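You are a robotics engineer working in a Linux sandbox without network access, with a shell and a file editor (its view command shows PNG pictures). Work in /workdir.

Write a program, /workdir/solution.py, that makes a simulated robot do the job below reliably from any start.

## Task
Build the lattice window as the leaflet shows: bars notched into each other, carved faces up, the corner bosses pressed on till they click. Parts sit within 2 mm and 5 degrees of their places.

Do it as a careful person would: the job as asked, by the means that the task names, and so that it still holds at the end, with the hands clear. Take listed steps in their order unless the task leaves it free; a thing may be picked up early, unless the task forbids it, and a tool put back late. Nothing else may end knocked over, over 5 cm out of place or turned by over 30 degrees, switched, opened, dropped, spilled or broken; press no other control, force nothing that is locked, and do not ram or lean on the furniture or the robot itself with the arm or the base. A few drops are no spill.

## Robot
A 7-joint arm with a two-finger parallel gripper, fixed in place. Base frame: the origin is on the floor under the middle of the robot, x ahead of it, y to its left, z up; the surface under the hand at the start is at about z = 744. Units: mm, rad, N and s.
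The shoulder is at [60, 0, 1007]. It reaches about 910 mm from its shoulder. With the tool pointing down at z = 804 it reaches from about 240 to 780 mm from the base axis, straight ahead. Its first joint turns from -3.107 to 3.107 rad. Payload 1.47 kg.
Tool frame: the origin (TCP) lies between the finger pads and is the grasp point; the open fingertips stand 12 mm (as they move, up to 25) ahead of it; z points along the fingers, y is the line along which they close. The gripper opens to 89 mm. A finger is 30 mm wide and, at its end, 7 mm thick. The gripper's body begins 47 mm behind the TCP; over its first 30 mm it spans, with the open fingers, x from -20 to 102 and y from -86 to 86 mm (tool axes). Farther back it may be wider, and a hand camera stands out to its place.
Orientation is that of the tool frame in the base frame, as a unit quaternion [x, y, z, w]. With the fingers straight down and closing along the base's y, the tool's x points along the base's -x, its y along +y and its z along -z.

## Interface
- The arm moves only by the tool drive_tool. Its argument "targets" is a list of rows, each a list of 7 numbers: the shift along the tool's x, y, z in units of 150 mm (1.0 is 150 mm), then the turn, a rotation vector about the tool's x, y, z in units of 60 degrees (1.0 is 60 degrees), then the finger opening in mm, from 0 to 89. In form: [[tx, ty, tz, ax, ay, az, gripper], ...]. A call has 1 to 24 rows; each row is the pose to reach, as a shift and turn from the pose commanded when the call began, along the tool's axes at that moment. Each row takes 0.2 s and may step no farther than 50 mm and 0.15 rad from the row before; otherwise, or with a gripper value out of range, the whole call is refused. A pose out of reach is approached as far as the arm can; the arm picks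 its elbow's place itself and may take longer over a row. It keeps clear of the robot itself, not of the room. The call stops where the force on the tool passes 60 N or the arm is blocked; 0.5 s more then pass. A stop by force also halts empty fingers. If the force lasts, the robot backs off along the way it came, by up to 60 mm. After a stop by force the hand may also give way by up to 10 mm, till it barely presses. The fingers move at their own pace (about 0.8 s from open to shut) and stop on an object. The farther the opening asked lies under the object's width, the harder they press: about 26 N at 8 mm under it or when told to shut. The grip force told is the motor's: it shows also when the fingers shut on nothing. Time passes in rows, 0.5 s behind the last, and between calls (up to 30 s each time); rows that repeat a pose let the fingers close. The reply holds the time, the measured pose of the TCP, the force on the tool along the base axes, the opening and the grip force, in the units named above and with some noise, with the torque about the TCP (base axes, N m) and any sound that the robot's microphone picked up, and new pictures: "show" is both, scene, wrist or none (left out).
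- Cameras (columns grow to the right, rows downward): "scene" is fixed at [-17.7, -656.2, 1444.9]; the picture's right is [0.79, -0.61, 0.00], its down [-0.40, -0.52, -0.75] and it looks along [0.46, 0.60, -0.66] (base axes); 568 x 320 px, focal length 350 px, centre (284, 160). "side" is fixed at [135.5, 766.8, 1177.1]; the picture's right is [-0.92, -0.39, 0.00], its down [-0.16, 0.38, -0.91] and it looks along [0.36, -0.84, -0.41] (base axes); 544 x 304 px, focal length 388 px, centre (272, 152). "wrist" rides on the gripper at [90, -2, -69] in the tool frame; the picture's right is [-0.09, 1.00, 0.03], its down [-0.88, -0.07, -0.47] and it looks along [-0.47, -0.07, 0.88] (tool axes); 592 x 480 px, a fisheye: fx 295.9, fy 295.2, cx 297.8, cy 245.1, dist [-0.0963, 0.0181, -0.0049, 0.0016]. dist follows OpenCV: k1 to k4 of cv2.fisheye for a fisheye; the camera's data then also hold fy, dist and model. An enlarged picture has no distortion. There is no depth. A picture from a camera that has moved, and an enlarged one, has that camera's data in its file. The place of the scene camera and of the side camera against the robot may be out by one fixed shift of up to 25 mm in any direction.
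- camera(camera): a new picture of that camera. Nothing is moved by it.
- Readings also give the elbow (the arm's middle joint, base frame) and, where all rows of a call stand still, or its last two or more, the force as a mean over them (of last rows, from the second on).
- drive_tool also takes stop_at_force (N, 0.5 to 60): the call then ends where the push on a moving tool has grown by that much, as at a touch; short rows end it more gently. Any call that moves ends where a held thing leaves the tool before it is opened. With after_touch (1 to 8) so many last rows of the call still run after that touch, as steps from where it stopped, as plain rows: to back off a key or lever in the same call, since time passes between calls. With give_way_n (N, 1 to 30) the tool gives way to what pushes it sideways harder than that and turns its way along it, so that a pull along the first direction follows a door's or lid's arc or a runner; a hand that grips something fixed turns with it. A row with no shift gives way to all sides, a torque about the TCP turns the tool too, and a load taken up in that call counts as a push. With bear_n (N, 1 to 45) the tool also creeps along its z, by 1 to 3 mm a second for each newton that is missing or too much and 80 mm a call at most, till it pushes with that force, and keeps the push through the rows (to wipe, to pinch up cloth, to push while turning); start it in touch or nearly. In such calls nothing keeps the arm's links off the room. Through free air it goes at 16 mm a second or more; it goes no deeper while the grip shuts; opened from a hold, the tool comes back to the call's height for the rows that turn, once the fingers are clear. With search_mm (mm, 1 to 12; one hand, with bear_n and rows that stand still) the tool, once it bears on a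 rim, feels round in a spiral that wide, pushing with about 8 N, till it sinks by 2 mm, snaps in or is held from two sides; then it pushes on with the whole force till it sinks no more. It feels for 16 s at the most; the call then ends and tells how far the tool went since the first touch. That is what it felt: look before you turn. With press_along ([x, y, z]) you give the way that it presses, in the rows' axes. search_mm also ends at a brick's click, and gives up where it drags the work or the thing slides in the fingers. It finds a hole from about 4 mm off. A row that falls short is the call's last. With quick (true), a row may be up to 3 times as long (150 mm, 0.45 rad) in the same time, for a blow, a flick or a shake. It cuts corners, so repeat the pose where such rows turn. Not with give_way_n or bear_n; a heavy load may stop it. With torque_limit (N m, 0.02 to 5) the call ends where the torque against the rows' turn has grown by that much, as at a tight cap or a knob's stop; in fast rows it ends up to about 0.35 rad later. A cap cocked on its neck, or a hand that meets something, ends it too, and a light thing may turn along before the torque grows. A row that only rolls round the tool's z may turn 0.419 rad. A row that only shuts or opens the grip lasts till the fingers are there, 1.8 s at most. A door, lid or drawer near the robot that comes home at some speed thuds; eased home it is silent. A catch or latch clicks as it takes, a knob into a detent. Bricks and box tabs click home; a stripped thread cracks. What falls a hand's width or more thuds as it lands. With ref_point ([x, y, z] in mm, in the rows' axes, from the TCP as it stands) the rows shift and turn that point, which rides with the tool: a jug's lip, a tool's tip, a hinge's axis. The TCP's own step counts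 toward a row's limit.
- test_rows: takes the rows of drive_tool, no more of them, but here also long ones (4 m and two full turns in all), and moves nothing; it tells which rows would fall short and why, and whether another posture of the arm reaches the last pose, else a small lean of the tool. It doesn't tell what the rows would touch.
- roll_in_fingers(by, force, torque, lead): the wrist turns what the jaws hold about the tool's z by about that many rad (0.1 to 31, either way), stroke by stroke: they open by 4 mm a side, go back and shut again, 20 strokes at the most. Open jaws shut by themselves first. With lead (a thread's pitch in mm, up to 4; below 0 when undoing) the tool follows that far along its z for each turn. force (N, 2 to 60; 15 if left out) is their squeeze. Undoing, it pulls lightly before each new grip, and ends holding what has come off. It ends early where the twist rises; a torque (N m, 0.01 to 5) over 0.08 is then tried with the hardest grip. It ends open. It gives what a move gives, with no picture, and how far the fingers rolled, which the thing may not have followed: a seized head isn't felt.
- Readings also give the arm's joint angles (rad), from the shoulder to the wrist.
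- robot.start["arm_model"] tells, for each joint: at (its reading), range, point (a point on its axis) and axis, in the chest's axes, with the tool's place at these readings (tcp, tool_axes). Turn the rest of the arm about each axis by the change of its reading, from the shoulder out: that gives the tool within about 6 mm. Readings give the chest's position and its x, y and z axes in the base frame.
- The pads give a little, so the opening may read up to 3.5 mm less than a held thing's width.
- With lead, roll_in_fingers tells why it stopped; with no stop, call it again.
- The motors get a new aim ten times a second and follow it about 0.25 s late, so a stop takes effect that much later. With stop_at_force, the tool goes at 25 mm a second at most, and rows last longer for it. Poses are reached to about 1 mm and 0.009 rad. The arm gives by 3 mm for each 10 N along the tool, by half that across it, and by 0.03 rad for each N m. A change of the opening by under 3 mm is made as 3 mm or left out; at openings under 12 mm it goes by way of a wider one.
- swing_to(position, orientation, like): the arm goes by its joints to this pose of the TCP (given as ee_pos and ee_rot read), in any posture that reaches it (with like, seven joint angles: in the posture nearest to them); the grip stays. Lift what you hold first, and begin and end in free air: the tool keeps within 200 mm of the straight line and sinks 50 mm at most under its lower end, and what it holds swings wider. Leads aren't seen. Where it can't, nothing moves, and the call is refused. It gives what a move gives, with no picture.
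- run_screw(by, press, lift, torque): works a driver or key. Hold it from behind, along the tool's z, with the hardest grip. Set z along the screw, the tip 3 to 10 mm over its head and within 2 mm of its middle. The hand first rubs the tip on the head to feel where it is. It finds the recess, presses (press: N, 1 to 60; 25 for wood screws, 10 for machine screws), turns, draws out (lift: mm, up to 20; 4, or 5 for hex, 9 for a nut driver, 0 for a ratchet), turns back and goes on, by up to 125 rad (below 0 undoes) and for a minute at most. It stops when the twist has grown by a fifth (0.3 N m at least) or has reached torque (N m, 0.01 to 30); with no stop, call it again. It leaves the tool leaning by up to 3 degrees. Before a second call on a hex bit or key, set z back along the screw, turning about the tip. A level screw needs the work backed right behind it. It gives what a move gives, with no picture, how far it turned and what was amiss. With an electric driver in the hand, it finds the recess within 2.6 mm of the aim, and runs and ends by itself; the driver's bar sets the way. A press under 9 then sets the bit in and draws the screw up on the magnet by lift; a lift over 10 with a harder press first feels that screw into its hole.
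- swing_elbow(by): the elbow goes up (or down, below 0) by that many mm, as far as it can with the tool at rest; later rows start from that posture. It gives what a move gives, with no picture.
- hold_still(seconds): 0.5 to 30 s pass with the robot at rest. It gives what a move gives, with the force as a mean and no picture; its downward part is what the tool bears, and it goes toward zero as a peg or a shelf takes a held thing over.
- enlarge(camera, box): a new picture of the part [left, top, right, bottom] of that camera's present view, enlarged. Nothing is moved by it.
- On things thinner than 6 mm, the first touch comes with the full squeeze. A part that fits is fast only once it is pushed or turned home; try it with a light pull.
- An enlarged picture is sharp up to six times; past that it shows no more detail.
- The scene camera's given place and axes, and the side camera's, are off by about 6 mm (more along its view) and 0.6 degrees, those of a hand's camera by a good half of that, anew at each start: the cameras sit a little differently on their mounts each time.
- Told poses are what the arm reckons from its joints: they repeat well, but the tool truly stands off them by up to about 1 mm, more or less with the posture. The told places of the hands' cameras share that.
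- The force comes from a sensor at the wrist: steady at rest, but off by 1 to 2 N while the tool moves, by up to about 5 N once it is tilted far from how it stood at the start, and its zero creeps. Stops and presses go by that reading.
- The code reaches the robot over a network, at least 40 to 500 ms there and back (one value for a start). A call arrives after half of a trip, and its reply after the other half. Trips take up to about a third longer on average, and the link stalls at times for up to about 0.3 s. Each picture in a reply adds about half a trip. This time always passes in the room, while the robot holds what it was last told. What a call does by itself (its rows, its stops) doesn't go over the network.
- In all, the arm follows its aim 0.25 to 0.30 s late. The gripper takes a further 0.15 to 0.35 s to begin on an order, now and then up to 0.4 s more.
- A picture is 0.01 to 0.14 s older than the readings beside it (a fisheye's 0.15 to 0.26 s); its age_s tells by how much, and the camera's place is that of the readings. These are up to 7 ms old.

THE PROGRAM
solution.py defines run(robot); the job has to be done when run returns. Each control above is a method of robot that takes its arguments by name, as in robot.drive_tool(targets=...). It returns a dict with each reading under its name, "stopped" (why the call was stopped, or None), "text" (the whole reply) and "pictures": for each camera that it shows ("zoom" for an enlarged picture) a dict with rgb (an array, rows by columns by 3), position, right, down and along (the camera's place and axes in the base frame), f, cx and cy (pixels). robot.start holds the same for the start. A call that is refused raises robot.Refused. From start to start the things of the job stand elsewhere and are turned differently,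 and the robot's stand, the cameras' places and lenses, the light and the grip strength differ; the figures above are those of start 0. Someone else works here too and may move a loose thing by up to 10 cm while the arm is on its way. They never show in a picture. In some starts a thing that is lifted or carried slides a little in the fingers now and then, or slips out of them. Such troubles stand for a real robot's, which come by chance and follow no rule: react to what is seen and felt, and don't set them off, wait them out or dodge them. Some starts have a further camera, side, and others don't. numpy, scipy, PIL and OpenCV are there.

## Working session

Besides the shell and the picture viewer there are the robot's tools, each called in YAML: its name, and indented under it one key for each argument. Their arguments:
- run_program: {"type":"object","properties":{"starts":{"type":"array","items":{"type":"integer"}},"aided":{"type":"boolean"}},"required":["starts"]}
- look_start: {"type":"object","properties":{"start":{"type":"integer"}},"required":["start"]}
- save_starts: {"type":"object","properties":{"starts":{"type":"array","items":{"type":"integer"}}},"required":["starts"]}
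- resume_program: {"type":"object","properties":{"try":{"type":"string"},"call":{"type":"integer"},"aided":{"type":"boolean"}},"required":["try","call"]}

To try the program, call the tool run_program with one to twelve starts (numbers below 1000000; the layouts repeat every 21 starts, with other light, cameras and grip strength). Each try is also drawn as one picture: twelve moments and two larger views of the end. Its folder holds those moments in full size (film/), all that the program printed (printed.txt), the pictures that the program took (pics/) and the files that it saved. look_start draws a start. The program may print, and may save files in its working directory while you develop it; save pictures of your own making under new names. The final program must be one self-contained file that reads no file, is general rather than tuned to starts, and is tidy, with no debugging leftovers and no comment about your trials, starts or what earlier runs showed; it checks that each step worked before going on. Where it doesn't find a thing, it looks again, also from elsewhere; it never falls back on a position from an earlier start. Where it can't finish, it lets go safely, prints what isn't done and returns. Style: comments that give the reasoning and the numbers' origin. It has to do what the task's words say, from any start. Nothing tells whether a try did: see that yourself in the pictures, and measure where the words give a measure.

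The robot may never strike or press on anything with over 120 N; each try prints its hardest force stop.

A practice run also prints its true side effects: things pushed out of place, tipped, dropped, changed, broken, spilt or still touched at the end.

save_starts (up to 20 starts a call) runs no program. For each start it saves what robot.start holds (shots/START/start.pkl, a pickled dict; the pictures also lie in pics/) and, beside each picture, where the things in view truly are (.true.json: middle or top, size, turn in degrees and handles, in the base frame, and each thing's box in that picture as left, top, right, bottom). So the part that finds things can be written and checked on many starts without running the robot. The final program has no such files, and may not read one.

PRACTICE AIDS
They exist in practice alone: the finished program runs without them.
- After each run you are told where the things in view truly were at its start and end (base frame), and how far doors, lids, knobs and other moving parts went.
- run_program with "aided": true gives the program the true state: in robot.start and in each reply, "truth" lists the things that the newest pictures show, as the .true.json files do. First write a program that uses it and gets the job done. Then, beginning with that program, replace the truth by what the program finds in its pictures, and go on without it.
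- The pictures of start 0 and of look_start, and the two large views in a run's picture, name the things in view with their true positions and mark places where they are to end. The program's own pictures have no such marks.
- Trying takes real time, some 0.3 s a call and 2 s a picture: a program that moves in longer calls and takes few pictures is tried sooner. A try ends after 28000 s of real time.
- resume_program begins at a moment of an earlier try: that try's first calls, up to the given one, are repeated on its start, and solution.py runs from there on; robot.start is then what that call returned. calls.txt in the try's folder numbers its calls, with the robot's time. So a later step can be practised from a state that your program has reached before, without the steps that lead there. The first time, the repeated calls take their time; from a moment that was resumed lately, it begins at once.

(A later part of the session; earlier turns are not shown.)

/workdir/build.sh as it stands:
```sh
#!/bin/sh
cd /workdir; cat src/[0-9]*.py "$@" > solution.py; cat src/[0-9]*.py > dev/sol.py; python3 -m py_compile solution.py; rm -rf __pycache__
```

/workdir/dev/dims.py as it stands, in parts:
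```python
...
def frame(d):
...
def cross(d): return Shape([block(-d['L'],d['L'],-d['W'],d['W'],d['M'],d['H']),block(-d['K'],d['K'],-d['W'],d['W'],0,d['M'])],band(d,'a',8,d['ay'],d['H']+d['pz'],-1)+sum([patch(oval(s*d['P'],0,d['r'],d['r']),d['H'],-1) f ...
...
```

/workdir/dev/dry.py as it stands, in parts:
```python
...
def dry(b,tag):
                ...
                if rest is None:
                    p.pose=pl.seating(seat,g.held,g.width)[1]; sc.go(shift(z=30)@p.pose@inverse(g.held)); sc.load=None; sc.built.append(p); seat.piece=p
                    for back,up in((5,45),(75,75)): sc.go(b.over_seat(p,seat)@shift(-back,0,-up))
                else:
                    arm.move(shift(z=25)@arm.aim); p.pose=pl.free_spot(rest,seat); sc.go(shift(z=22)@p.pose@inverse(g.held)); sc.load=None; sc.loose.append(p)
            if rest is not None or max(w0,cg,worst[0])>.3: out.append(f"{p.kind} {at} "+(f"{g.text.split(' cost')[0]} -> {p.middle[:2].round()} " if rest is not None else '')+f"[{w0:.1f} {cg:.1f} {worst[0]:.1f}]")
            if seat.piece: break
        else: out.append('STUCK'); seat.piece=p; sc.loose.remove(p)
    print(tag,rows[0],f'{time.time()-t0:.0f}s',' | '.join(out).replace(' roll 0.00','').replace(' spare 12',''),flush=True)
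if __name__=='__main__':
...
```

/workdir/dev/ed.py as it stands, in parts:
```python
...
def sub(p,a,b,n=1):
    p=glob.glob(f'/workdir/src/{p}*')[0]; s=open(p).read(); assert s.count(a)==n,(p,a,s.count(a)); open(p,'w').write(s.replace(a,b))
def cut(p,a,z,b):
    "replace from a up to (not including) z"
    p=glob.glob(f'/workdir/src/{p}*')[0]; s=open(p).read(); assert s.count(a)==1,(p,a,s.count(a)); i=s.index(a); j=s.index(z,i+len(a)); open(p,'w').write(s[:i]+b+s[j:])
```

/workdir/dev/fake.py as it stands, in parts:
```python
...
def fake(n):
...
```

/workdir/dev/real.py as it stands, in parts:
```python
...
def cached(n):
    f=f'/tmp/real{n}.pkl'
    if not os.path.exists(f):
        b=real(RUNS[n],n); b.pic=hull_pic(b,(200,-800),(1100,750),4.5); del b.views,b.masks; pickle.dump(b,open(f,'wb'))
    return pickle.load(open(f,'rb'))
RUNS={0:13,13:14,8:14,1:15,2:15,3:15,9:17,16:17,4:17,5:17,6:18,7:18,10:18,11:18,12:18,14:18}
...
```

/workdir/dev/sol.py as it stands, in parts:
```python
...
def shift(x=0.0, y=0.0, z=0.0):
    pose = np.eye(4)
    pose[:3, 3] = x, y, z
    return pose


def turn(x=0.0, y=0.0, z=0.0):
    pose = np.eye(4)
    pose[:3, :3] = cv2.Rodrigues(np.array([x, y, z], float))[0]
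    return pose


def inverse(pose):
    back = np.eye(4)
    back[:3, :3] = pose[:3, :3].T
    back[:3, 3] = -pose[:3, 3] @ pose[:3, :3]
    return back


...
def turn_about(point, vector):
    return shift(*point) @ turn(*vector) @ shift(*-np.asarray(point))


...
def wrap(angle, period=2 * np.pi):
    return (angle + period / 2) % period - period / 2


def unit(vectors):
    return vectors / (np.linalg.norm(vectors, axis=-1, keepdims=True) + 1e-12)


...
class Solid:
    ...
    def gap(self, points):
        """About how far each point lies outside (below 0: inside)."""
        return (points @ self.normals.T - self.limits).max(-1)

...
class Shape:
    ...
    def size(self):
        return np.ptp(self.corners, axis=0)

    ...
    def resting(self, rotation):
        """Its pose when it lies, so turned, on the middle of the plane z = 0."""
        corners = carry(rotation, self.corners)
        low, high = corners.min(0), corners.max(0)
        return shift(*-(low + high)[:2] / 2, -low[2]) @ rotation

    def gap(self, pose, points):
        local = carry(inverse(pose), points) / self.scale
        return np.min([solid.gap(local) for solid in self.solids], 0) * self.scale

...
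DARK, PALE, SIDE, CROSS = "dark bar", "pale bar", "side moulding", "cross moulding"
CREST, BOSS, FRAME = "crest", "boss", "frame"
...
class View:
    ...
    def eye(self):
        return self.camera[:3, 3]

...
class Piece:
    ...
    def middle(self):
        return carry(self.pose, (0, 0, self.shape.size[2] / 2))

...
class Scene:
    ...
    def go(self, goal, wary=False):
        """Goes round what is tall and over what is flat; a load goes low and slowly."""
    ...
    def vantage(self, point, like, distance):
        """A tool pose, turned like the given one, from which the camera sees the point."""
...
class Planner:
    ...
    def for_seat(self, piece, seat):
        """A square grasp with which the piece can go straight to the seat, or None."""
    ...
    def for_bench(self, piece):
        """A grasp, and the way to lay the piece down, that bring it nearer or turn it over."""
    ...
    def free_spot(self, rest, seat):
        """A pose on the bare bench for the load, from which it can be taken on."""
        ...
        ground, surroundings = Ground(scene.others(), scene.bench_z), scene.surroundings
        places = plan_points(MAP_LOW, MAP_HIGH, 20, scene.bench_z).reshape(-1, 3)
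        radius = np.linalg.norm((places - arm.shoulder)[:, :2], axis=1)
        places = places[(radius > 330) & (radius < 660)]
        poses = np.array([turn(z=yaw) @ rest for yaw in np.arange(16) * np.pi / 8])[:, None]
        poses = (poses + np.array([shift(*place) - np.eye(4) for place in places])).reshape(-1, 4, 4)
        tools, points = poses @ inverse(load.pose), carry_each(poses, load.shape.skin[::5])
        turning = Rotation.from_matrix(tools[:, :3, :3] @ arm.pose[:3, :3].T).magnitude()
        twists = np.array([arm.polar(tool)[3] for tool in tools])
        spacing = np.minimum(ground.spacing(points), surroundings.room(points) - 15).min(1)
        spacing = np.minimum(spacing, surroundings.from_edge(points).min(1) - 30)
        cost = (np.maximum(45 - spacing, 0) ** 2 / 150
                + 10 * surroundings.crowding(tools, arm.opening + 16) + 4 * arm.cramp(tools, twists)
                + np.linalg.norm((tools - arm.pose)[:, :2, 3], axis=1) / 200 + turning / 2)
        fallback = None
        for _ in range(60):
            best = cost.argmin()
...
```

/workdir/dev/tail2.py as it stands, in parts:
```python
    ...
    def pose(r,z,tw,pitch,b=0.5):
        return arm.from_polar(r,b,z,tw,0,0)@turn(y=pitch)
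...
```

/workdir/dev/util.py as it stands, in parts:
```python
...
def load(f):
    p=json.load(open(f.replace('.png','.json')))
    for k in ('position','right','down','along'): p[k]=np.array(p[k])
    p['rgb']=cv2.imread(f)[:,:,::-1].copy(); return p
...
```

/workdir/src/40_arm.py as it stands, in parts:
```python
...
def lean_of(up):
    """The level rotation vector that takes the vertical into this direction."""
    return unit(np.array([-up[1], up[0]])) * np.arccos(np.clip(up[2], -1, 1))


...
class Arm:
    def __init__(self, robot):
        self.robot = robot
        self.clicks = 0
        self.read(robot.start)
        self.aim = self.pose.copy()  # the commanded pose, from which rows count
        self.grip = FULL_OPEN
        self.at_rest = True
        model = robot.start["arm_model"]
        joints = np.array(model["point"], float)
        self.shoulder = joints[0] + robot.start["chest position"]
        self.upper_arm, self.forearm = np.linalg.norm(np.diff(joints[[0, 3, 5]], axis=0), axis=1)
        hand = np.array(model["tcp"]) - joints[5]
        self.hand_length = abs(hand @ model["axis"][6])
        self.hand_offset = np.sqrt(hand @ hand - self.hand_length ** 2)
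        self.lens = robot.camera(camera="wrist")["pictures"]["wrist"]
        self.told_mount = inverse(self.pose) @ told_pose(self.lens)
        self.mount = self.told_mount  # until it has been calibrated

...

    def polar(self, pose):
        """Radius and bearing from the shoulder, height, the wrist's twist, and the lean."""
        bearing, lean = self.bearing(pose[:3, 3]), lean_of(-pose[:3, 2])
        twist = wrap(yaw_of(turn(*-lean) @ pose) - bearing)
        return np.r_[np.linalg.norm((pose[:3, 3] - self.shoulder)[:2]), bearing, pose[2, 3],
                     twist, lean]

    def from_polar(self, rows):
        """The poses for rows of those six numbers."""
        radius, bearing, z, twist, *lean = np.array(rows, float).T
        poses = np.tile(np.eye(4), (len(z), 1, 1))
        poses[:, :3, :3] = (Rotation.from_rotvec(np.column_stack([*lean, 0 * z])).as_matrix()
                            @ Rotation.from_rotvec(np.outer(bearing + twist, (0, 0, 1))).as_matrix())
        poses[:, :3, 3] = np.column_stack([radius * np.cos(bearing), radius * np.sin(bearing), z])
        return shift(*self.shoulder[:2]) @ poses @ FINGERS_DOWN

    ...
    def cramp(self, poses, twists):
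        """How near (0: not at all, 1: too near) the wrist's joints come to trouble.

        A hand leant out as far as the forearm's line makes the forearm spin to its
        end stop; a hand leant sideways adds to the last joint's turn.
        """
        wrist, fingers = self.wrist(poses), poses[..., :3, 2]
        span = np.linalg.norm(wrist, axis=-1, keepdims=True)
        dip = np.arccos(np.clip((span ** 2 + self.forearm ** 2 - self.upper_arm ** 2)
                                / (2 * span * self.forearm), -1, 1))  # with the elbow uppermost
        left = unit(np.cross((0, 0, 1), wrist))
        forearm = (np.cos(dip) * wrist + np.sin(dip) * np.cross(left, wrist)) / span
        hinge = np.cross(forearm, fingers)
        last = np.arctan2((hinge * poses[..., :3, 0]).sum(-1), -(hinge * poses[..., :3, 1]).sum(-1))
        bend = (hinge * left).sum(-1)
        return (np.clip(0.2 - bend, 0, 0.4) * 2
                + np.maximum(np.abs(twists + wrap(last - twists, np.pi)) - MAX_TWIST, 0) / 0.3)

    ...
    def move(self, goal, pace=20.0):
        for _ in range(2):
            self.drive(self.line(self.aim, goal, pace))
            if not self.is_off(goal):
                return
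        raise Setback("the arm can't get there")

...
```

```bash
cd /workdir; cat src/10_geom.py; cat dev/fake.py; cat dev/ed.py
```

```text
import collections
import contextlib
import functools
import itertools

import cv2
import numpy as np
from scipy import ndimage
from scipy.spatial.transform import Rotation


# ----------------------------------------------------------------------------
# Poses (4 x 4 matrices, mm)
# ----------------------------------------------------------------------------

def shift(x=0.0, y=0.0, z=0.0):
    pose = np.eye(4)
    pose[:3, 3] = x, y, z
    return pose


def turn(x=0.0, y=0.0, z=0.0):
    pose = np.eye(4)
    pose[:3, :3] = cv2.Rodrigues(np.array([x, y, z], float))[0]
    return pose


def inverse(pose):
    back = np.eye(4)
    back[:3, :3] = pose[:3, :3].T
    back[:3, 3] = -pose[:3, 3] @ pose[:3, :3]
    return back


def carry(pose, points):
    return np.asarray(points, float) @ pose[:3, :3].T + pose[:3, 3]


def carry_each(poses, points):
    """The points as carried by each of many poses."""
    return np.asarray(points, float) @ poses[:, :3, :3].transpose(0, 2, 1) + poses[:, None, :3, 3]


def turn_about(point, vector):
    return shift(*point) @ turn(*vector) @ shift(*-np.asarray(point))


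def rotvec(pose):
    return Rotation.from_matrix(pose[:3, :3]).as_rotvec()


def yaw_of(pose):
    return np.arctan2(pose[1, 0], pose[0, 0])


def wrap(angle, period=2 * np.pi):
    return (angle + period / 2) % period - period / 2


def unit(vectors):
    return vectors / (np.linalg.norm(vectors, axis=-1, keepdims=True) + 1e-12)


def nudged(pose, step):
    """The pose shifted and turned by six numbers along its own axes."""
    return pose @ shift(*step[:3]) @ turn(*step[3:6])


def offset(pose, other):
    """The six numbers that nudge the first pose into the other."""
    between = inverse(pose) @ other
    return np.r_[between[:3, 3], rotvec(between)]


# ----------------------------------------------------------------------------
# Shapes: convex solids with their edges, and what is painted on them
# ----------------------------------------------------------------------------

EDGE_STEP = 2.0  # mm between the points at which an edge is looked for
BEVEL = 0.15  # corners are eased, so they show this far (mm) inside the sharp outline


def edge_points(a, b, face, other_face, kind, bright=(0, 0, 0), width=np.inf):
    """Rows of point, direction, both face normals, brighter side, length, kind and width."""
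    length = np.linalg.norm(b - a)
    count = max(1, int(length / EDGE_STEP + 0.37))
    return [np.r_[a + (b - a) * (k + 0.5) / count, (b - a) / length, face, other_face,
                  bright, length / count, kind, width] for k in range(count)]


CREASE, ROUNDED, PAINT = 0, 1, 2


class Solid:
    """A convex body, given as a stack of (outline, height), outlines anticlockwise."""

    def __init__(self, layers, kind=CREASE):
        self.rings = np.array([[(x, y, z) for x, y in outline] for outline, z in layers], float)
        self.kind = kind
        along = np.roll(self.rings, -1, 1) - self.rings
        self.sides = unit(np.cross(along[:-1], np.diff(self.rings, axis=0)))
        self.normals = np.vstack([self.sides.reshape(-1, 3), [0, 0, -1], [0, 0, 1]])
        self.corners = self.rings.reshape(-1, 3)
        self.limits = (self.corners @ self.normals.T).max(0)
        self.middle = self.corners.mean(0)
        self.radius = np.linalg.norm(self.corners - self.middle, axis=1).max()

    def edges(self):
        layers, count = self.rings.shape[:2]
        rows = []
        for i, k in itertools.product(range(layers), range(count)):
            below = self.sides[i - 1, k] if i else (0, 0, -1)
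            above = self.sides[i, k] if i < layers - 1 else (0, 0, 1)
            here = self.rings[i, k]
            rows += edge_points(here, self.rings[i, (k + 1) % count], below, above, self.kind)
            if i < layers - 1:
                rows += edge_points(here, self.rings[i + 1, k], self.sides[i, k - 1], above,
                                    self.kind)
        return np.array(rows)

    def gap(self, points):
        """About how far each point lies outside (below 0: inside)."""
        return (points @ self.normals.T - self.limits).max(-1)

    def hides(self, points, rays):
        """Which of the rays, from the points to the eye, pass through the body."""
        hidden = np.zeros(len(points), bool)
        to_middle = self.middle - points
        near = (to_middle ** 2).sum(1) - (to_middle * rays).sum(1) ** 2 < self.radius ** 2
        if near.any():
            rate = rays[near] @ self.normals.T + 1e-9
            meet = (self.limits - 0.02 - points[near] @ self.normals.T) / rate
            enter = np.where(rate < 0, meet, 0).max(1)
            hidden[near] = np.maximum(enter, 0) < np.where(rate > 0, meet, np.inf).min(1)
        return hidden


class Shape:
    """A rigid thing. Its origin is in the middle of its underside, x runs along it."""

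    def __init__(self, solids, paint=(), scale=1.0):
        self.solids, self.scale = solids, scale
        rows = list(paint)
        for solid in solids:
            edges = solid.edges()
            for other in solids:  # a seam between two solids is no edge
                if other is not solid:
                    edges = edges[other.gap(edges[:, :3]) > 0.05]
            rows += list(edges)
        self.edges = np.array(rows)

    @property
    def corners(self):
        return np.vstack([solid.corners for solid in self.solids]) * self.scale

    @property
    def size(self):
        return np.ptp(self.corners, axis=0)

    @property
    def skin(self):
        """Points all over its edges, some 6 mm apart."""
        return self.edges[self.edges[:, 16] != PAINT][::3, :3] * self.scale

    @property
    def is_long(self):
        return self.size[0] > 3 * self.size[1]

    def resting(self, rotation):
        """Its pose when it lies, so turned, on the middle of the plane z = 0."""
        corners = carry(rotation, self.corners)
        low, high = corners.min(0), corners.max(0)
        return shift(*-(low + high)[:2] / 2, -low[2]) @ rotation

    def gap(self, pose, points):
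        local = carry(inverse(pose), points) / self.scale
        return np.min([solid.gap(local) for solid in self.solids], 0) * self.scale

    def hides(self, pose, points, eye):
        local = carry(inverse(pose), points)
        rays = unit(carry(inverse(pose), eye) - local)
        return np.any([solid.hides(local / self.scale, rays) for solid in self.solids], 0)


def rectangle(x0, x1, y0, y1):
    (x0, x1), (y0, y1) = sorted((x0, x1)), sorted((y0, y1))
    return [(x0, y0), (x1, y0), (x1, y1), (x0, y1)]


def oval(x, y, a, b, count=12):
    """A polygon whose sides touch the ellipse at their middles."""
    angles = (np.arange(count) + 0.5) * 2 * np.pi / count
    grow = 1 / np.cos(np.pi / count)
    return list(zip(x + a * grow * np.cos(angles), y + b * grow * np.sin(angles)))


def prism(outline, z0, z1):
    return Solid([(outline, z0), (outline, z1)])


def block(x0, x1, y0, y1, z0, z1):
    return prism(rectangle(x0, x1, y0, y1), z0, z1)


def turned(x, y, profile, count):
    return Solid([(oval(x, y, r, r, count), z) for r, z in profile], ROUNDED)


def patch(outline, z, tone, facing=1):
    """A painted patch on a level face; tone 1 is lighter than the face, -1 darker, 0 either."""
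    ring = np.array([(x, y, z) for x, y in outline], float)
    rows, face, width = [], (0, 0, facing), np.ptp(outline, axis=0).min()
    for a, b in zip(ring, np.roll(ring, -1, 0)):
        rows += edge_points(a, b, face, face, PAINT, tone * unit(np.cross((0, 0, 1), b - a)), width)
    return rows
from off import *
NAMES={'dark lattice bar':DARK,'pale lattice bar':PALE,'side moulding':SIDE,'cross moulding':CROSS,'peacock crest':CREST,'corner boss':BOSS}
class FakeRobot:
    def __init__(s,n): s.start=pickle.load(open(f'/workdir/shots/{n}/start.pkl','rb'))
    def camera(s,camera): return s.start
    def test_rows(s,targets): return {'text':''}
class NoRoom:
    def crowding(s,t,o,l=None): return np.zeros(len(t))
    def room(s,p): return np.full(p.shape[:-1],500.)
    def from_edge(s,p): return p[...,0]-280
def fake(n):
    b=Builder(FakeRobot(n)); sc=b.scene; th=truth(n)
    scale=max(max(t['size']) for t in th if 'moulding' in t['name'])/200
    for S in sc.shapes.values(): S.scale=scale
    sc.bench_z=np.mean([t['centre'][2]-8*scale for t in th if 'bar' in t['name']]); sc.surroundings=NoRoom()
    sc.frame=Piece(FRAME,sc.shapes[FRAME],shift(250,0,sc.bench_z-100))
    sc.loose=[Piece(NAMES[t['name']],sc.shapes[NAMES[t['name']]],shift(*t['centre'][:2],sc.bench_z)@turn(z=np.radians(t['yaw']))) for t in th if t['name'] in NAMES]
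    return b
import glob
def sub(p,a,b,n=1):
    p=glob.glob(f'/workdir/src/{p}*')[0]; s=open(p).read(); assert s.count(a)==n,(p,a,s.count(a)); open(p,'w').write(s.replace(a,b))
def cut(p,a,z,b):
    "replace from a up to (not including) z"
    p=glob.glob(f'/workdir/src/{p}*')[0]; s=open(p).read(); assert s.count(a)==1,(p,a,s.count(a)); i=s.index(a); j=s.index(z,i+len(a)); open(p,'w').write(s[:i]+b+s[j:])
```

```bash
cd /workdir; grep -h "put \[" runs/025_*/printed.txt | head; ls /tmp/real*.pkl; head -c 1500 runs/025_start21/calls.txt; ls runs/025_start21; df -h /workdir /tmp | cat
```

```text
  put [443.01 107.26 829.26] [-0.16 -0.1   0.57  4.35 -0.61  1.77] [ 0.06  0.83  0.77  2.7  -2.07  2.14  3.06]
  put [640.  120.  743.8] [-0.68  0.    0.06 -1.74 -0.4  -1.85] [ 0.41  1.08  0.48  1.36 -1.4   1.75  2.51]
  put [568.51  40.   823.12] [-0.68 -0.04 -0.33  3.66 -4.05  2.1 ] [ 0.77  0.94 -0.24  1.51 -0.97  1.84 -0.69]
  put [580.  120.  730.6] [ 0.16  0.63 -0.31  4.35  3.23  0.09] [ 2.49 -0.45 -2.54  2.29  0.83  0.43  1.09]
  put [586.02 133.98 823.12] [ 0.77  0.64  0.42 -2.05 -3.44  1.09] [-0.17  0.64  0.04  2.4   2.21  1.47 -3.06]
  put [600.  200.  730.6] [ 0.26  0.45  0.41 -3.84  5.75  2.3 ] [-0.44  0.66  0.29  2.16  1.55  0.98 -2.77]
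/tmp/real0.pkl
/tmp/real1.pkl
/tmp/real10.pkl
/tmp/real11.pkl
/tmp/real12.pkl
/tmp/real13.pkl
/tmp/real14.pkl
/tmp/real16.pkl
/tmp/real2.pkl
/tmp/real3.pkl
/tmp/real4.pkl
/tmp/real5.pkl
/tmp/real6.pkl
/tmp/real7.pkl
/tmp/real8.pkl
/tmp/real9.pkl
1 0.1 s camera
2 6.0 s drive_tool
3 7.4 s drive_tool
4 8.6 s hold_still
5 8.7 s enlarge
6 37.5 s drive_tool
7 38.6 s hold_still
8 38.7 s enlarge
9 43.4 s drive_tool
10 44.5 s hold_still
11 44.6 s enlarge
12 49.0 s drive_tool
13 50.1 s hold_still
14 50.3 s enlarge
15 54.5 s drive_tool
16 55.7 s hold_still
17 55.8 s enlarge
18 60.4 s drive_tool
19 61.5 s hold_still
20 61.7 s enlarge
21 66.3 s drive_tool
22 67.4 s hold_still
23 67.5 s enlarge
24 72.0 s drive_tool
25 73.1 s hold_still
26 73.3 s enlarge
27 77.4 s drive_tool
28 78.5 s hold_still
29 78.7 s enlarge
30 83.2 s drive_tool
31 85.6 s drive_tool
32 88.4 s drive_tool
33 89.5 s hold_still
34 91.0 s drive_tool
35 95.8 s drive_tool
36 97.0 s hold_still
37 97.1 s enlarge
38 106.8 s enlarge
39 108.0 s enlarge
40 109.1 s enlarge
41 110.2 s enlarge
42 111.2 s enlarge
43 112.1 s enlarge
44 113.0 s enlarge
45 113.9 s enlarge
46 114.7 s enlarge
47 115.6 s enlarge
48 116.8 s enlarge
49 117.1 s enlarge
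50 117.4 s enlarge
51 117.7 s enlarge
52 119.9 s drive_tool
53 121.0 s hold_still
54 121.2 s enlarge
55 128.8 s enlarge
56 129.9 s enlarge
57 130.9 s enlarge
58 131.8 s enlarge
59 132.8 s enlarge
60 133.2 s enlarge
61 135.4 s drive_tool
62 136.5 s hold_still
63 136.7 s enlarge
64 142.3 s enlarge
65 143.3 s enlarge
66 144.2 s enlarge
67 145.1 s enlarge
68 146.5 s enlarge
69 147.6 s enlarge
70 148.0 s enlarge
71 148.3 s enlarge
72 150.5 s drive_tool
73 151.6 s hold_still
74 151.8 s enlarge
75 157.5 s enlarge
76 158.6 s enlarge
77 160.0 s ecalls.txt
film
film.png
pics
printed.txt
rec.pkl
solution.py
Filesystem      Size  Used Avail Use% Mounted on
/dev/vda        252G   11G   71G  14% /
/dev/vda        252G   11G   71G  14% /
```

```bash
cd /workdir/dev; cat > /tmp/e.py <<'E'
from ed import *
sub('40','''    return unit(np.array([-up[1], up[0]])) * np.arccos(np.clip(up[2], -1, 1))''',
'''    return unit(up[..., 1::-1] * (-1, 1)) * np.arccos(np.clip(up[..., 2:], -1, 1))''')
cut('40','    def polar(self, pose):','    def from_polar','''    def polar(self, poses):
        """Radius and bearing from the shoulder, height, the wrist's twist, and the lean."""
        x, y, _ = (poses[..., :3, 3] - self.shoulder).T
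        side, up = poses[..., :3, 0], -poses[..., :3, 2]
        unleant = (side - up * side[..., 2:] / (1 + up[..., 2:])).T
        bearing = np.arctan2(y, x)
        twist = wrap(np.arctan2(unleant[1], unleant[0]) - bearing)
        return np.array([np.hypot(x, y), bearing, poses[..., 2, 3], twist, *lean_of(up).T]).T

''')
sub('65','twists = np.array([arm.polar(tool)[3] for tool in tools])','twists = arm.polar(tools)[:, 3]')
E
python3 /tmp/e.py 2>&1 || PYTHONPATH=. python3 /tmp/e.py; grep -n "lean_of" ../src/*.py; cd ..; ./build.sh; cd dev; cat > /tmp/t.py <<'E'
from fake import *
b=fake(0); arm=b.arm; m=arm.robot.start['arm_model']; chest=np.array(arm.robot.start['chest position'])
print(m['range'])
def fk(q):
    T=np.eye(4)
    for k in range(7): T=T@turn_about(m['point'][k],np.array(m['axis'][k])*(q[k]-m['at'][k]))
    t=np.eye(4); t[:3,3]=m['tcp']; t[:3,:3]=np.array(m['tool_axes']).T
    return shift(*chest)@T@t
print(fk(m['at']),arm.pose)
r=np.random.default_rng(0)
for _ in range(14):
    q=np.r_[r.uniform(-1,1),r.uniform(0.3,1.2),0,r.uniform(.6,2),r.uniform(-1.2,1.2),r.uniform(-.3,1.5),r.uniform(-3,3)]
    p=fk(q); P=arm.polar(p)
    assert np.allclose(arm.from_polar([P])[0],p,atol=2e-3),(p,arm.from_polar([P])[0])
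    assert np.allclose(arm.polar(np.array([p,p]))[1],P)
    poses=p
    wrist, fingers = arm.wrist(poses), poses[..., :3, 2]
    span = np.linalg.norm(wrist, axis=-1, keepdims=True)
    dip = np.arccos(np.clip((span ** 2 + arm.forearm ** 2 - arm.upper_arm ** 2)/ (2 * span * arm.forearm), -1, 1))
    left = unit(np.cross((0, 0, 1), wrist))
    forearm = (np.cos(dip) * wrist + np.sin(dip) * np.cross(left, wrist)) / span
    hinge = np.cross(forearm, fingers)
    last = np.arctan2((hinge * poses[..., :3, 0]).sum(-1), -(hinge * poses[..., :3, 1]).sum(-1))
    bend = (hinge * left).sum(-1)
    print(q[4:].round(2),'twist %.2f last %.2f bend %.2f true %.2f cramp %.2f'%(P[3],P[3]+wrap(last-P[3],np.pi),bend,np.sin(q[5])*np.cos(q[4]),arm.cramp(p,P[3])))
E
PYTHONPATH=. python3 /tmp/t.py
```

```text
Traceback (most recent call last):
  File "/tmp/e.py", line 1, in <module>
    from ed import *
ModuleNotFoundError: No module named 'ed'
../src/40_arm.py:24:def lean_of(up):
../src/40_arm.py:81:        return np.array([np.hypot(x, y), bearing, poses[..., 2, 3], twist, *lean_of(up).T]).T
../src/50_bench.py:37:        return turn(*-lean_of(self.pose[:3, :3] @ unit(face))) @ turn(*rotvec(self.pose))
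../src/50_bench.py:171:        drift = np.concatenate([(0, 0, 0), lean_of(pose[:3, 2]) @ pose[:2, :2], (0, 0),Traceback (most recent call last):
  File "/tmp/t.py", line 1, in <module>
    from fake import *
  File "/workdir/dev/fake.py", line 1, in <module>
    from off import *
  File "/workdir/dev/off.py", line 3, in <module>
    from util import save,mont,loadall,load
  File "/workdir/dev/util.py", line 1, in <module>
    import json,glob,numpy as np,cv2
ModuleNotFoundError: No module named 'cv2'
```

```bash
cd /workdir/dev; python3 - < /tmp/t.py
```

```text
[[-3.05433, 3.05433], [-2.02458, 2.05949], [-3.05433, 3.05433], [-0.05236, 3.15905], [-3.05433, 3.05433], [-1.65806, 3.10669], [-3.05433, 3.05433]]
[[  -1.     0.    -0.   376.3]
 [   0.     1.     0.   144.4]
 [   0.     0.    -1.  1073.6]
 [   0.     0.     0.     1. ]] [[  -1.     0.     0.   376.2]
 [   0.     1.     0.   144.6]
 [   0.     0.    -1.  1073.7]
 [   0.     0.     0.     1. ]]
[-1.16  1.16  2.48] twist -2.19 last -2.33 bend 0.42 true 0.37 cramp 0.00
[ 1.04  1.17 -2.98] twist 2.10 last 2.87 bend 0.53 true 0.46 cramp 1.24
[-0.78  1.25  0.25] twist 0.28 last -0.17 bend 0.73 true 0.68 cramp 0.00
[-0.9   0.91  0.88] twist -0.51 last -0.74 bend 0.58 true 0.49 cramp 0.00
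[1.15 0.93 0.9 ] twist -2.11 last -0.99 bend 0.43 true 0.33 cramp 0.00
[ 0.53  0.65 -1.14] twist 0.84 last 1.03 bend 0.67 true 0.52 cramp 0.00
[-0.34  0.73 -1.07] twist 1.50 last 1.14 bend 0.78 true 0.63 cramp 0.00
[0.94 0.11 0.74] twist -1.56 last -1.00 bend 0.20 true 0.06 cramp 0.00
[-0.63  1.28 -2.65] twist -2.84 last -3.55 bend 0.84 true 0.78 cramp 3.52
[ 0.71  0.12 -2.69] twist 2.08 last 2.48 bend 0.25 true 0.09 cramp 0.00
[0.19 0.24 1.03] twist -1.16 last -1.10 bend 0.44 true 0.23 cramp 0.00
[-0.95  0.83  2.56] twist -1.77 last -2.43 bend 0.54 true 0.43 cramp 0.00
[-0.18  0.82  2.97] twist -2.80 last -2.94 bend 0.85 true 0.72 cramp 1.46
[-0.01  0.65  1.71] twist -1.71 last -1.71 bend 0.77 true 0.61 cramp 0.00
```

```bash
cd /workdir/dev; python3 - <<'E'
from ed import *
sub('40','''        hand = np.array(model["tcp"]) - joints[5]
''','''        self.forearm_kink = np.arccos(abs(unit(joints[5] - joints[3]) @ model["axis"][4]))
        hand = np.array(model["tcp"]) - joints[5]
''')
sub('40','''        dip = np.arccos(np.clip((span ** 2 + self.forearm ** 2 - self.upper_arm ** 2)
                                / (2 * span * self.forearm), -1, 1))  # with the elbow uppermost
''','''        cosine = (span ** 2 + self.forearm ** 2 - self.upper_arm ** 2) / (2 * span * self.forearm)
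        dip = np.arccos(np.clip(cosine, -1, 1)) + self.forearm_kink  # with the elbow uppermost
''')
sub('40','np.clip(0.2 - bend, 0, 0.4) * 2','np.clip(0.1 - bend, 0, 0.4) * 2')
E
cd ..; ./build.sh; cd dev; sed -i 's/(2 \* span \* arm.forearm), -1, 1))/(2 * span * arm.forearm), -1, 1))+arm.forearm_kink/' /tmp/t.py; python3 - < /tmp/t.py | tail -14
python3 - <<'E'
from real import *
for n in RUNS:
    f=f'/tmp/real{n}.pkl'; b=pickle.load(open(f,'rb')); a=fake(n).arm
    for k in ('upper_arm','forearm','forearm_kink'): setattr(b.arm,k,getattr(a,k))
    pickle.dump(b,open(f,'wb'))
E
(python3 dry.py 0 1 2 3 4 5 6 7 > /tmp/d1.txt 2>&1 &  python3 dry.py 8 9 10 11 12 13 14 16 > /tmp/d2.txt 2>&1; wait); cut -c1-900 /tmp/d1.txt /tmp/d2.txt
```

```text
[-1.16  1.16  2.48] twist -2.19 last -2.55 bend 0.34 true 0.37 cramp 0.16
[ 1.04  1.17 -2.98] twist 2.10 last 3.07 bend 0.45 true 0.46 cramp 1.91
[-0.78  1.25  0.25] twist 0.28 last -0.33 bend 0.67 true 0.68 cramp 0.00
[-0.9   0.91  0.88] twist -0.51 last -0.95 bend 0.46 true 0.49 cramp 0.00
[1.15 0.93 0.9 ] twist -2.11 last -0.75 bend 0.30 true 0.33 cramp 0.00
[ 0.53  0.65 -1.14] twist 0.84 last 1.19 bend 0.50 true 0.52 cramp 0.00
[-0.34  0.73 -1.07] twist 1.50 last 1.06 bend 0.63 true 0.63 cramp 0.00
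[0.94 0.11 0.74] twist -1.56 last -3.11 bend -0.02 true 0.06 cramp 2.27
[-0.63  1.28 -2.65] twist -2.84 last -3.68 bend 0.79 true 0.78 cramp 3.93
[ 0.71  0.12 -2.69] twist 2.08 last 3.30 bend 0.04 true 0.09 cramp 2.80
[0.19 0.24 1.03] twist -1.16 last -0.97 bend 0.23 true 0.23 cramp 0.00
[-0.95  0.83  2.56] twist -1.77 last -2.65 bend 0.40 true 0.43 cramp 0.51
[-0.18  0.82  2.97] twist -2.80 last -2.98 bend 0.72 true 0.72 cramp 1.61
[-0.01  0.65  1.71] twist -1.71 last -1.72 bend 0.61 true 0.61 cramp 0.00
0 871 12s 
1 967 21s dark bar [807. 155.] along 0 pitch -0.40 roll -0.06 bite 9.2 -> [520. 160.] [0.2 0.0 0.0] | boss [ 703. -421.] along 10 pitch -0.90 bite 4.1 -> [ 580. -380.] [0.0 0.6 0.3]
2 954 14s dark bar [744. 339.] along 0 pitch -0.30 bite 12.6 -> [520. 280.] [0.3 0.1 0.1]
3 1001 13s crest [ 704. -351.] along 0 pitch -0.10 bite 9.5 -> [ 620. -320.] [0.0 0.0 0.0] | cross moulding [ 687. -424.] along -8 pitch -0.30 bite 7.8 -> [ 560. -340.] [0.0 0.0 0.0]
4 971 11s cross moulding [819. 138.] along 0 pitch -0.40 bite 8.3 -> [700. 140.] [0.0 0.0 0.0]
5 974 13s dark bar [738. 345.] along 0 pitch -0.30 bite 10.8 -> [ 600. -240.] [0.0 0.0 0.0] | boss [ 755. -385.] along 10 pitch -0.40 bite 4.9 -> [ 620. -340.] [0.0 0.0 0.0]
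6 867 10s 
7 978 10s boss [745. -44.] [0.0 0.3 0.2]
8 900 20s crest [ 775. -249.] along 0 pitch -0.30 bite 10.5 -> [ 680. -200.] [0.0 0.0 0.0] | cross moulding [773. 423.] along -41 pitch -0.60 roll -0.12 bite 4.3 -> [580. 400.] [0.6 0.5 0.6]
9 959 29s dark bar [808. 368.] along 15 pitch 0.00 roll -0.48 spare 5 bite 3.6 -> [660. 240.] [0.0 0.0 0.0] | dark bar [700. 460.] along 0 pitch -0.50 roll -0.06 bite 8.9 -> [700. 160.] [0.0 0.0 0.0] | boss [ 745. -297.] along 10 pitch -0.20 bite 5.9 -> [ 660. -260.] [0.0 0.0 0.0] | boss [ 822. -226.] along 10 pitch -0.90 bite 4.0 -> [ 700. -160.] [0.1 1.0 0.5]
10 997 17s dark bar [808. 120.] along -93 pitch -0.30 roll -0.06 bite 8.6 -> [640. 200.] [0.1 0.6 0.3] | boss [ 680. -139.] [0.0 0.2 0.6] | boss [ 693. -508.] along 10 pitch -0.50 bite 5.1 -> [ 580. -400.] [0.0 0.0 0.0]
11 908 9s dark bar [632. 290.] [0.0 0.0 4.1] | crest [ 729. -341.] along 0 pitch -0.20 bite 9.2 -> [ 680. -220.] [0.0 0.0 0.0] | boss [ 588. -434.] [0.2 0.4 0.4]
12 902 10s crest [ 714. -423.] along 0 pitch -0.40 bite 8.8 -> [ 660. -240.] [0.0 0.0 0.0]
13 1038 18s crest [ 672. -424.] along 0 pitch -0.20 bite 9.6 -> [ 580. -400.] [0.0 0.0 0.0] | cross moulding [896. 216.] along -34 pitch -0.50 roll -0.12 bite 4.3 -> [680. 220.] [0.2 0.6 3.2] | boss [ 729. -453.] along 10 pitch -0.50 bite 5.3 -> [ 580. -400.] [0.0 0.0 0.0] | boss [ 672. -490.] along 0 pitch -0.30 bite 3.6 -> [ 580. -400.] [0.0 0.0 0.0]
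14 931 10s 
16 976 19s dark bar [746. 407.] along 0 pitch -0.40 roll -0.24 bite 6.3 -> [420. 440.] [0.0 0.0 0.0] | crest [ 716. -419.] along 0 pitch -0.40 bite 9.3 -> [ 620. -340.] [0.0 0.0 0.0] | boss [695.  37.] along 10 pitch -0.40 bite 5.2 -> [660. -60.] [0.0 0.6 1.9]
```

```bash
cd /workdir/dev; cat /tmp/src_024/[0-9]*.py > sol.py; (python3 dry.py 11 13 1 > /tmp/d1.txt 2>&1 &  python3 dry.py 16 9 8 10 > /tmp/d2.txt 2>&1; wait); cut -c1-900 /tmp/d1.txt /tmp/d2.txt; cd ..; ./build.sh; cat src/55_room.py
```

```text
11 908 10s dark bar [632. 290.] [0.0 0.0 4.1] | crest [ 729. -341.] along 0 pitch -0.20 bite 9.2 -> [ 680. -220.] [0.0 0.0 0.0] | boss [ 588. -434.] [0.2 0.4 0.4]
13 1035 20s crest [ 672. -424.] along 0 pitch -0.20 bite 9.6 -> [ 580. -400.] [0.0 0.0 0.0] | cross moulding [896. 216.] along -34 pitch -0.50 roll -0.12 bite 4.3 -> [680. 220.] [0.2 0.6 3.2] | boss [ 729. -453.] along 10 pitch -0.50 bite 5.3 -> [ 620. -340.] [0.0 0.0 0.0] | boss [ 672. -490.] along 0 pitch -0.30 bite 3.6 -> [ 580. -400.] [0.0 0.0 0.0]
1 967 20s dark bar [807. 155.] along 0 pitch -0.40 roll -0.06 bite 9.2 -> [520. 160.] [0.2 0.0 0.0] | boss [ 703. -421.] along 10 pitch -0.90 bite 4.1 -> [ 580. -380.] [0.0 0.6 0.3]
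16 978 18s dark bar [746. 407.] along 0 pitch -0.40 roll -0.24 bite 6.3 -> [420. 440.] [0.0 0.0 0.0] | crest [ 716. -419.] along 0 pitch -0.40 bite 9.3 -> [ 620. -340.] [0.0 0.0 0.0] | boss [695.  37.] along 10 pitch -0.50 bite 4.8 -> [660. -60.] [0.0 0.3 1.6]
9 952 26s dark bar [808. 368.] along 15 pitch 0.00 roll -0.48 spare 5 bite 3.6 -> [660. 240.] [0.0 0.0 0.0] | dark bar [700. 460.] along 0 pitch -0.50 roll -0.06 bite 8.9 -> [660. 240.] [0.0 0.0 0.0] | boss [ 745. -297.] along 10 pitch -0.20 bite 5.9 -> [ 660. -260.] [0.0 0.0 0.0] | boss [ 822. -226.] along 10 pitch -0.90 bite 4.0 -> [ 700. -160.] [0.1 1.0 0.5]
8 901 17s crest [ 775. -249.] along 0 pitch -0.30 bite 10.5 -> [ 680. -200.] [0.0 0.0 0.0] | cross moulding [773. 423.] along -41 pitch -0.60 roll -0.12 bite 4.3 -> [580. 400.] [0.6 0.5 0.6]
10 992 16s dark bar [808. 120.] along -93 pitch -0.30 roll -0.06 bite 8.6 -> [640. 200.] [0.1 0.6 0.3] | boss [ 680. -139.] [0.0 0.2 0.6] | boss [ 693. -508.] along 10 pitch -0.50 bite 5.1 -> [ 580. -400.] [0.0 0.0 0.0]


# ----------------------------------------------------------------------------
# The room to move in
# ----------------------------------------------------------------------------

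MAP_LOW, MAP_HIGH = np.array([100.0, -900.0]), np.array([1150.0, 900.0])  # covers the arm's reach
LEAFLET_LEAN = 0.5  # rad; its board measures about 420 by 310 mm and stands on a 200 mm foot


def look_up(grid, cell, points):
    index = np.moveaxis((points[..., :2] - MAP_LOW) / cell, -1, 0)[::-1]
    return ndimage.map_coordinates(grid, index, order=1, mode="nearest")


def signed_distance(inside, cell):
    """How far each cell of a grid is from a region (below 0: within it)."""
    if not inside.any():
        return np.full(inside.shape, 1e4)
    cells = ndimage.distance_transform_edt(~inside) - ndimage.distance_transform_edt(inside)
    return (cells - 0.5 * np.sign(cells)) * cell


def bench_mask(view, bench_z, spots):
    """The pixels that have the bench's colour.

    That colour is first taken as the commonest one at the spots, and then
    followed outward as glare and shade change it bit by bit.
    """
    pixels = view.project(np.column_stack([spots, np.full(len(spots), bench_z)]))[None]
    shown = sample(view.free(), pixels)[0] > 0.99
    if not shown.any():
        return 0 * view.free()
    small = cv2.resize(view.rgb, None, fx=0.25, fy=0.25, interpolation=cv2.INTER_AREA)
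    tone = np.log(cv2.medianBlur(small, 3) + np.float32(8))
    tone = np.dstack([tone[..., 0] - tone[..., 1], tone[..., 1] - tone[..., 2], tone.mean(2)])
    usual = np.zeros_like(tone) + np.median(sample(tone, pixels / 4)[0][shown], axis=0)
    for _ in range(12):
        spread = np.abs(usual) * (0.12, 0.2, 0) + (0.045, 0.04, 0.35)  # the wood's own figure
        mask = np.float32((np.abs(tone - usual) < spread).all(2))
        sure = cv2.erode(mask, np.ones((5, 5)))[..., None]
        sums = cv2.GaussianBlur(np.dstack([tone * sure, sure]), (0, 0), 7)
        usual = (sums[..., :3] + 0.01 * usual) / (sums[..., 3:] + 0.01)
    return cv2.resize(mask, view.rgb.shape[1::-1]) * view.free()


def find_leaflet(frame, views):
    """The leaflet on its stand, if it is found in the stretch behind the lintel, else None."""
    back, top = 310 * np.sin(LEAFLET_LEAN), 310 * np.cos(LEAFLET_LEAN)
    board = Shape([Solid([(rectangle(-210, 210, 0, 1), 0),
                          (rectangle(-210, 210, back, back + 1), top)], ROUNDED)])
    guess, fits = frame.pose @ shift(y=265), []
    views = sorted(views, key=lambda view: -len(visible_edges(board, guess, view)))
    views = [view.coarse() for view in views[:3]]  # its printed border would pass for its outline
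    for board.scale in np.arange(0.85, 1.2, 0.02):
        steps = steps_grid((128, 8), (80, 8), None, None, None, (0.3, 0.03))
        fits.append((*best_fit(board, guess, views, steps, 8, LEVEL), board.scale))
    pose, score, scale = best_of(fits)
    print("leaflet", offset(frame.pose, pose)[[0, 1, 5]], round(420 * scale), round(score, 2))  # DBG
    stand = Solid([(rectangle(-210, 210, 0, 200), 0), (rectangle(-210, 210, back, 200), top)])
    return Piece("leaflet", Shape([stand], scale=scale), pose) if score > 0.75 else None


def hand_balls(opening):
    """Balls (x, y, z, radius) round the fingers, their links, the gripper, camera and wrist."""
    half = opening / 2
    return ([(0, side * y, z, radius) for side in (-1, 1)
             for y, z, radius in ((half + 5, 5, 20), (half + 15, -35, 25), (22, -85, 40))]
            + [(90, 0, -80, 28), (0, 0, -150, 50), (0, 0, -240, 60)])


class Surroundings:
    """Where the bench ends, and where tall things (the leaflet, ornaments) may stand.

    A 10 mm cube of space is free if some view shows bare bench, or a flat
    piece of the kit, through it or through one beneath it.
    """

    CELL = 10.0

    def __init__(self, views, masks, pieces, leaflet, bench_z):
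        self.origin = np.r_[MAP_LOW, bench_z]
        ground = plan_points(self.origin, MAP_HIGH, self.CELL, bench_z)
        cubes = np.concatenate([ground + (0, 0, self.CELL * k) for k in range(30)])
        free = np.zeros(cubes.shape[:2], bool)
        votes = np.zeros(ground.shape[:2])
        for view, mask in zip(views, masks):
            mask = cv2.morphologyEx(mask, cv2.MORPH_OPEN, np.ones((7, 7)))
            for piece in pieces:
                outline = np.clip(view.project(around(piece.corners, 12)), -2e4, 2e4)
                cv2.fillConvexPoly(mask, cv2.convexHull(outline.astype(np.int32)), 1)
            free |= sample(mask * view.free(), view.project(cubes)) > 0.5
            votes += sample((2 * mask - 1) * view.free(), view.project(ground))
        top = cv2.morphologyEx(np.uint8(votes > 0), cv2.MORPH_OPEN, np.ones((5, 5)))
        labels = cv2.connectedComponents(top)[1]
        largest = labels == np.bincount(labels[labels > 0], minlength=1).argmax()
        top = cv2.fillConvexPoly(0 * top, cv2.convexHull(cv2.findNonZero(np.uint8(largest))), 1)
        inland = signed_distance(top == 0, self.CELL)
        taken = np.cumprod(~free.reshape(30, *top.shape), axis=0) > 0
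        taken &= taken[4] & (inland > 20)  # what is lower than 40 mm is a stain or a shadow
        taken &= np.linalg.norm(ground[..., :2], axis=2) > 450  # nearer in is the robot's stand
        gap = leaflet.gap(cubes).reshape(taken.shape) if leaflet else np.full(taken.shape, 1e4)
        taken &= gap[0] > 65  # the leaflet's fitted shape stands in for its colour and shadow
        # Brass mirrors the bench at its rim and a jug's belly overhangs, so the rest is let out.
        taken = ndimage.maximum_filter(taken, (5, 3, 3))
        self.distance = np.minimum(signed_distance(taken, self.CELL), gap)
        # A floor of the bench's colour could pass for it, so only the kit's own stretch is trusted.
        outline = (np.vstack([piece.corners for piece in pieces])[:, :2] - MAP_LOW) / self.CELL
        used = cv2.fillConvexPoly(0 * top, cv2.convexHull(np.rint(outline).astype(np.int32)), 1)
        self.inland = np.minimum(inland, 75 - signed_distance(used > 0, self.CELL))

    def room(self, points):
        """How far each point is from the nearest tall thing."""
        index = np.moveaxis((points - self.origin) / self.CELL, -1, 0)[::-1]
        over = np.maximum(index[0] + 1 - len(self.distance), 0) * self.CELL
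        return ndimage.map_coordinates(self.distance, index, order=1, mode="nearest") + over

    def from_edge(self, points):
        """How far each point lies in from the bench's edge."""
        return look_up(self.inland, self.CELL, points)

    def crowding(self, tools, opening, load=None):
        """How near hand and load come to tall things at each pose: 0 from 35 mm, 1 at 5 mm."""
        balls = hand_balls(opening)
        if load:
            length, width, _ = load.shape.size
            balls += [(*load.middle + along * (length - width) * load.pose[:3, 0], width / 2 + 3)
                      for along in np.linspace(-0.5, 0.5, 5)]
        balls = np.array(balls)
        gaps = self.room(carry_each(tools, balls[:, :3])) - balls[:, 3]
        return (np.maximum((35 - gaps) / 30, 0) ** 4).sum(1)


class Ground:
    """A plan of the frame and the pieces: how high they reach and how far off they are."""

    CELL = 5.0

    def __init__(self, things, bench_z):
        tops = np.zeros(plan_points(MAP_LOW, MAP_HIGH, self.CELL, 0).shape[:2], np.float32)
        bodies = [carry(thing.pose, solid.corners * thing.shape.scale)
                  for thing in things for solid in thing.shape.solids]
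        for corners in sorted(bodies, key=lambda corners: corners[:, 2].max()):
            outline = np.rint((corners[:, :2] - MAP_LOW) / self.CELL).astype(np.int32)
            cv2.fillConvexPoly(tops, cv2.convexHull(outline), float(corners[:, 2].max() - bench_z))
        self.gaps = ndimage.distance_transform_edt(tops == 0) * self.CELL
        self.tops = cv2.dilate(tops, np.ones((5, 5))) + bench_z

    def spacing(self, points):
        return look_up(self.gaps, self.CELL, points)

    def headroom(self, points):
        """How far the points, at the least, are over what lies within 10 mm of them."""
        return (points[:, 2] - look_up(self.tops, self.CELL, points)).min()
```

```bash
cd /workdir/dev; V=1 python3 dry.py 11 13 2>&1 | cut -c1-400 | head -20; cat > /tmp/t.py <<'E'
from real import *
import io,contextlib
# righting, offline: how many moves, and how cramped
def trial(n,kind,rot,xy,yaw):
    with contextlib.redirect_stdout(io.StringIO()): b=cached(n)
    sc,arm,pl=b.scene,b.arm,b.planner; worst=[0]
    def drive(poses,**k):
        P=np.array(poses); worst[0]=max(worst[0],arm.cramp(P,arm.polar(P)[:,3]).max())
        arm.aim=arm.pose=poses[-1]; arm.joints=np.r_[0,0,0,0,0,0,-arm.polar(arm.pose)[3]]; arm.opening=arm.grip
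    arm.drive=drive; arm.aim=arm.pose=arm.from_polar([(500,0,sc.bench_z+200,0,0,0)])[0]; arm.joints*=0
    S=sc.shapes[kind]; p=Piece(kind,S,shift(*xy,sc.bench_z)@turn(z=yaw)@S.resting(rot)); sc.loose=[p]
    if sc.frame.gap(p.skin).min()<3: return 'overlap'
    seat=next(s for s in b.seats if s.kind==kind); out=[]; t0=time.time()
    for tr in range(5):
        g,rest=pl.for_seat(p,seat),None
        if g: out.append('OK'); break
        g,rest=pl.for_bench(p)
        if g is None: out.append('NOGRASP'); break
        tool=p.pose@inverse(g.held); arm.grip=g.opening; worst[0]=0
        with contextlib.redirect_stdout(io.StringIO()):
            sc.go(sc.vantage(p.middle,tool,150+.5*p.shape.size[0])); sc.go(tool@shift(z=-35)); arm.move(tool); arm.grip=arm.opening=b.width=g.width
            sc.loose.remove(p); sc.load=Piece(p.kind,p.shape,g.held)
            arm.move(shift(z=25)@arm.aim); p.pose=pl.free_spot(rest,seat); sc.go(shift(z=22)@p.pose@inverse(g.held)); sc.load=None; sc.loose.append(p)
        out.append(f"{g.text.replace(' roll 0.00 spare 12','')} ->{p.middle[:2].round()} w{worst[0]:.1f}")
    return f'{time.time()-t0:.0f}s '+' | '.join(out)
r=np.random.default_rng(1)
for kind,rot in ((DARK,turn(x=np.pi/2)),(PALE,turn(x=-np.pi/2)),(PALE,turn(x=np.pi)),(SIDE,turn(x=np.pi)),(CROSS,turn(x=np.pi/2)),(CREST,turn(x=np.pi)),(BOSS,turn(x=np.pi/2)),(BOSS,turn(x=np.pi))):
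    for k in range(2):
        xy=(r.uniform(400,650),r.uniform(150,350)); yaw=r.uniform(0,6.3)
        print(kind,np.round(xy),round(yaw,1),trial(6,kind,rot,xy,yaw),flush=True)
E
cp /tmp/t.py right.py; python3 right.py
```

```text
11 dark bar [4.1 4.1 0.1 0.  0.  0.  0.  0.  0.  0.  0.  0.  0.  0.  0.  0.  0. ] [632.   290.   771.13] [-2.13  0.    0.  ] [ 66.  62.  61.  66.  63.  62. 154.  93. 161.]
11 908 11s dark bar [632. 290.] [0.0 0.0 4.1] | crest [ 729. -341.] along 0 pitch -0.20 bite 9.2 -> [ 680. -220.] [0.0 0.0 0.0] | boss [ 588. -434.] [0.2 0.4 0.4]
13 None [0.2 0.7 0.6] [844.56 196.88 790.29] [ 0.22  0.11 -0.5 ] [ 51.  66.  49.  25.   8.  31.  61.  84. 148.]
13 cross moulding [3.2 3.1 3.1] [852.94 198.76 775.04] [ 0.22  0.11 -0.5 ] [ 39.  58.  37.  22.  16.  17.  45.  69. 133.]
13 cross moulding [3.1 3.1 0.  0.  0.  0.  0.  0.  0.  0.  0.  0.  0. ] [852.94 198.76 800.04] [ 0.22  0.11 -0.5 ] [ 39.  60.  46.  22.  16.  29.  65.  81. 145.]
13 1038 21s crest [ 672. -424.] along 0 pitch -0.20 bite 9.6 -> [ 580. -400.] [0.0 0.0 0.0] | cross moulding [896. 216.] along -34 pitch -0.50 roll -0.12 bite 4.3 -> [680. 220.] [0.2 0.6 3.2] | boss [ 729. -453.] along 10 pitch -0.50 bite 5.3 -> [ 580. -400.] [0.0 0.0 0.0] | boss [ 672. -490.] along 0 pitch -0.30 bite 3.6 -> [ 580. -400.] [0.0 0.0 0.0]Traceback (most recent call last):
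  File "/workdir/dev/right.py", line 30, in <module>
    print(kind,np.round(xy),round(yaw,1),trial(6,kind,rot,xy,yaw),flush=True)
                                         ~~~~~^^^^^^^^^^^^^^^^^^^
  File "/workdir/dev/right.py", line 23, in trial
    arm.move(shift(z=25)@arm.aim); p.pose=pl.free_spot(rest,seat); sc.go(shift(z=22)@p.pose@inverse(g.held)); sc.load=None; sc.loose.append(p)
                                          ~~~~~~~~~~~~^^^^^^^^^^^
  File "/workdir/dev/sol.py", line 1882, in free_spot
    raise Setback("there is no free spot on the bench")
sol.Setback: there is no free spot on the bench
```

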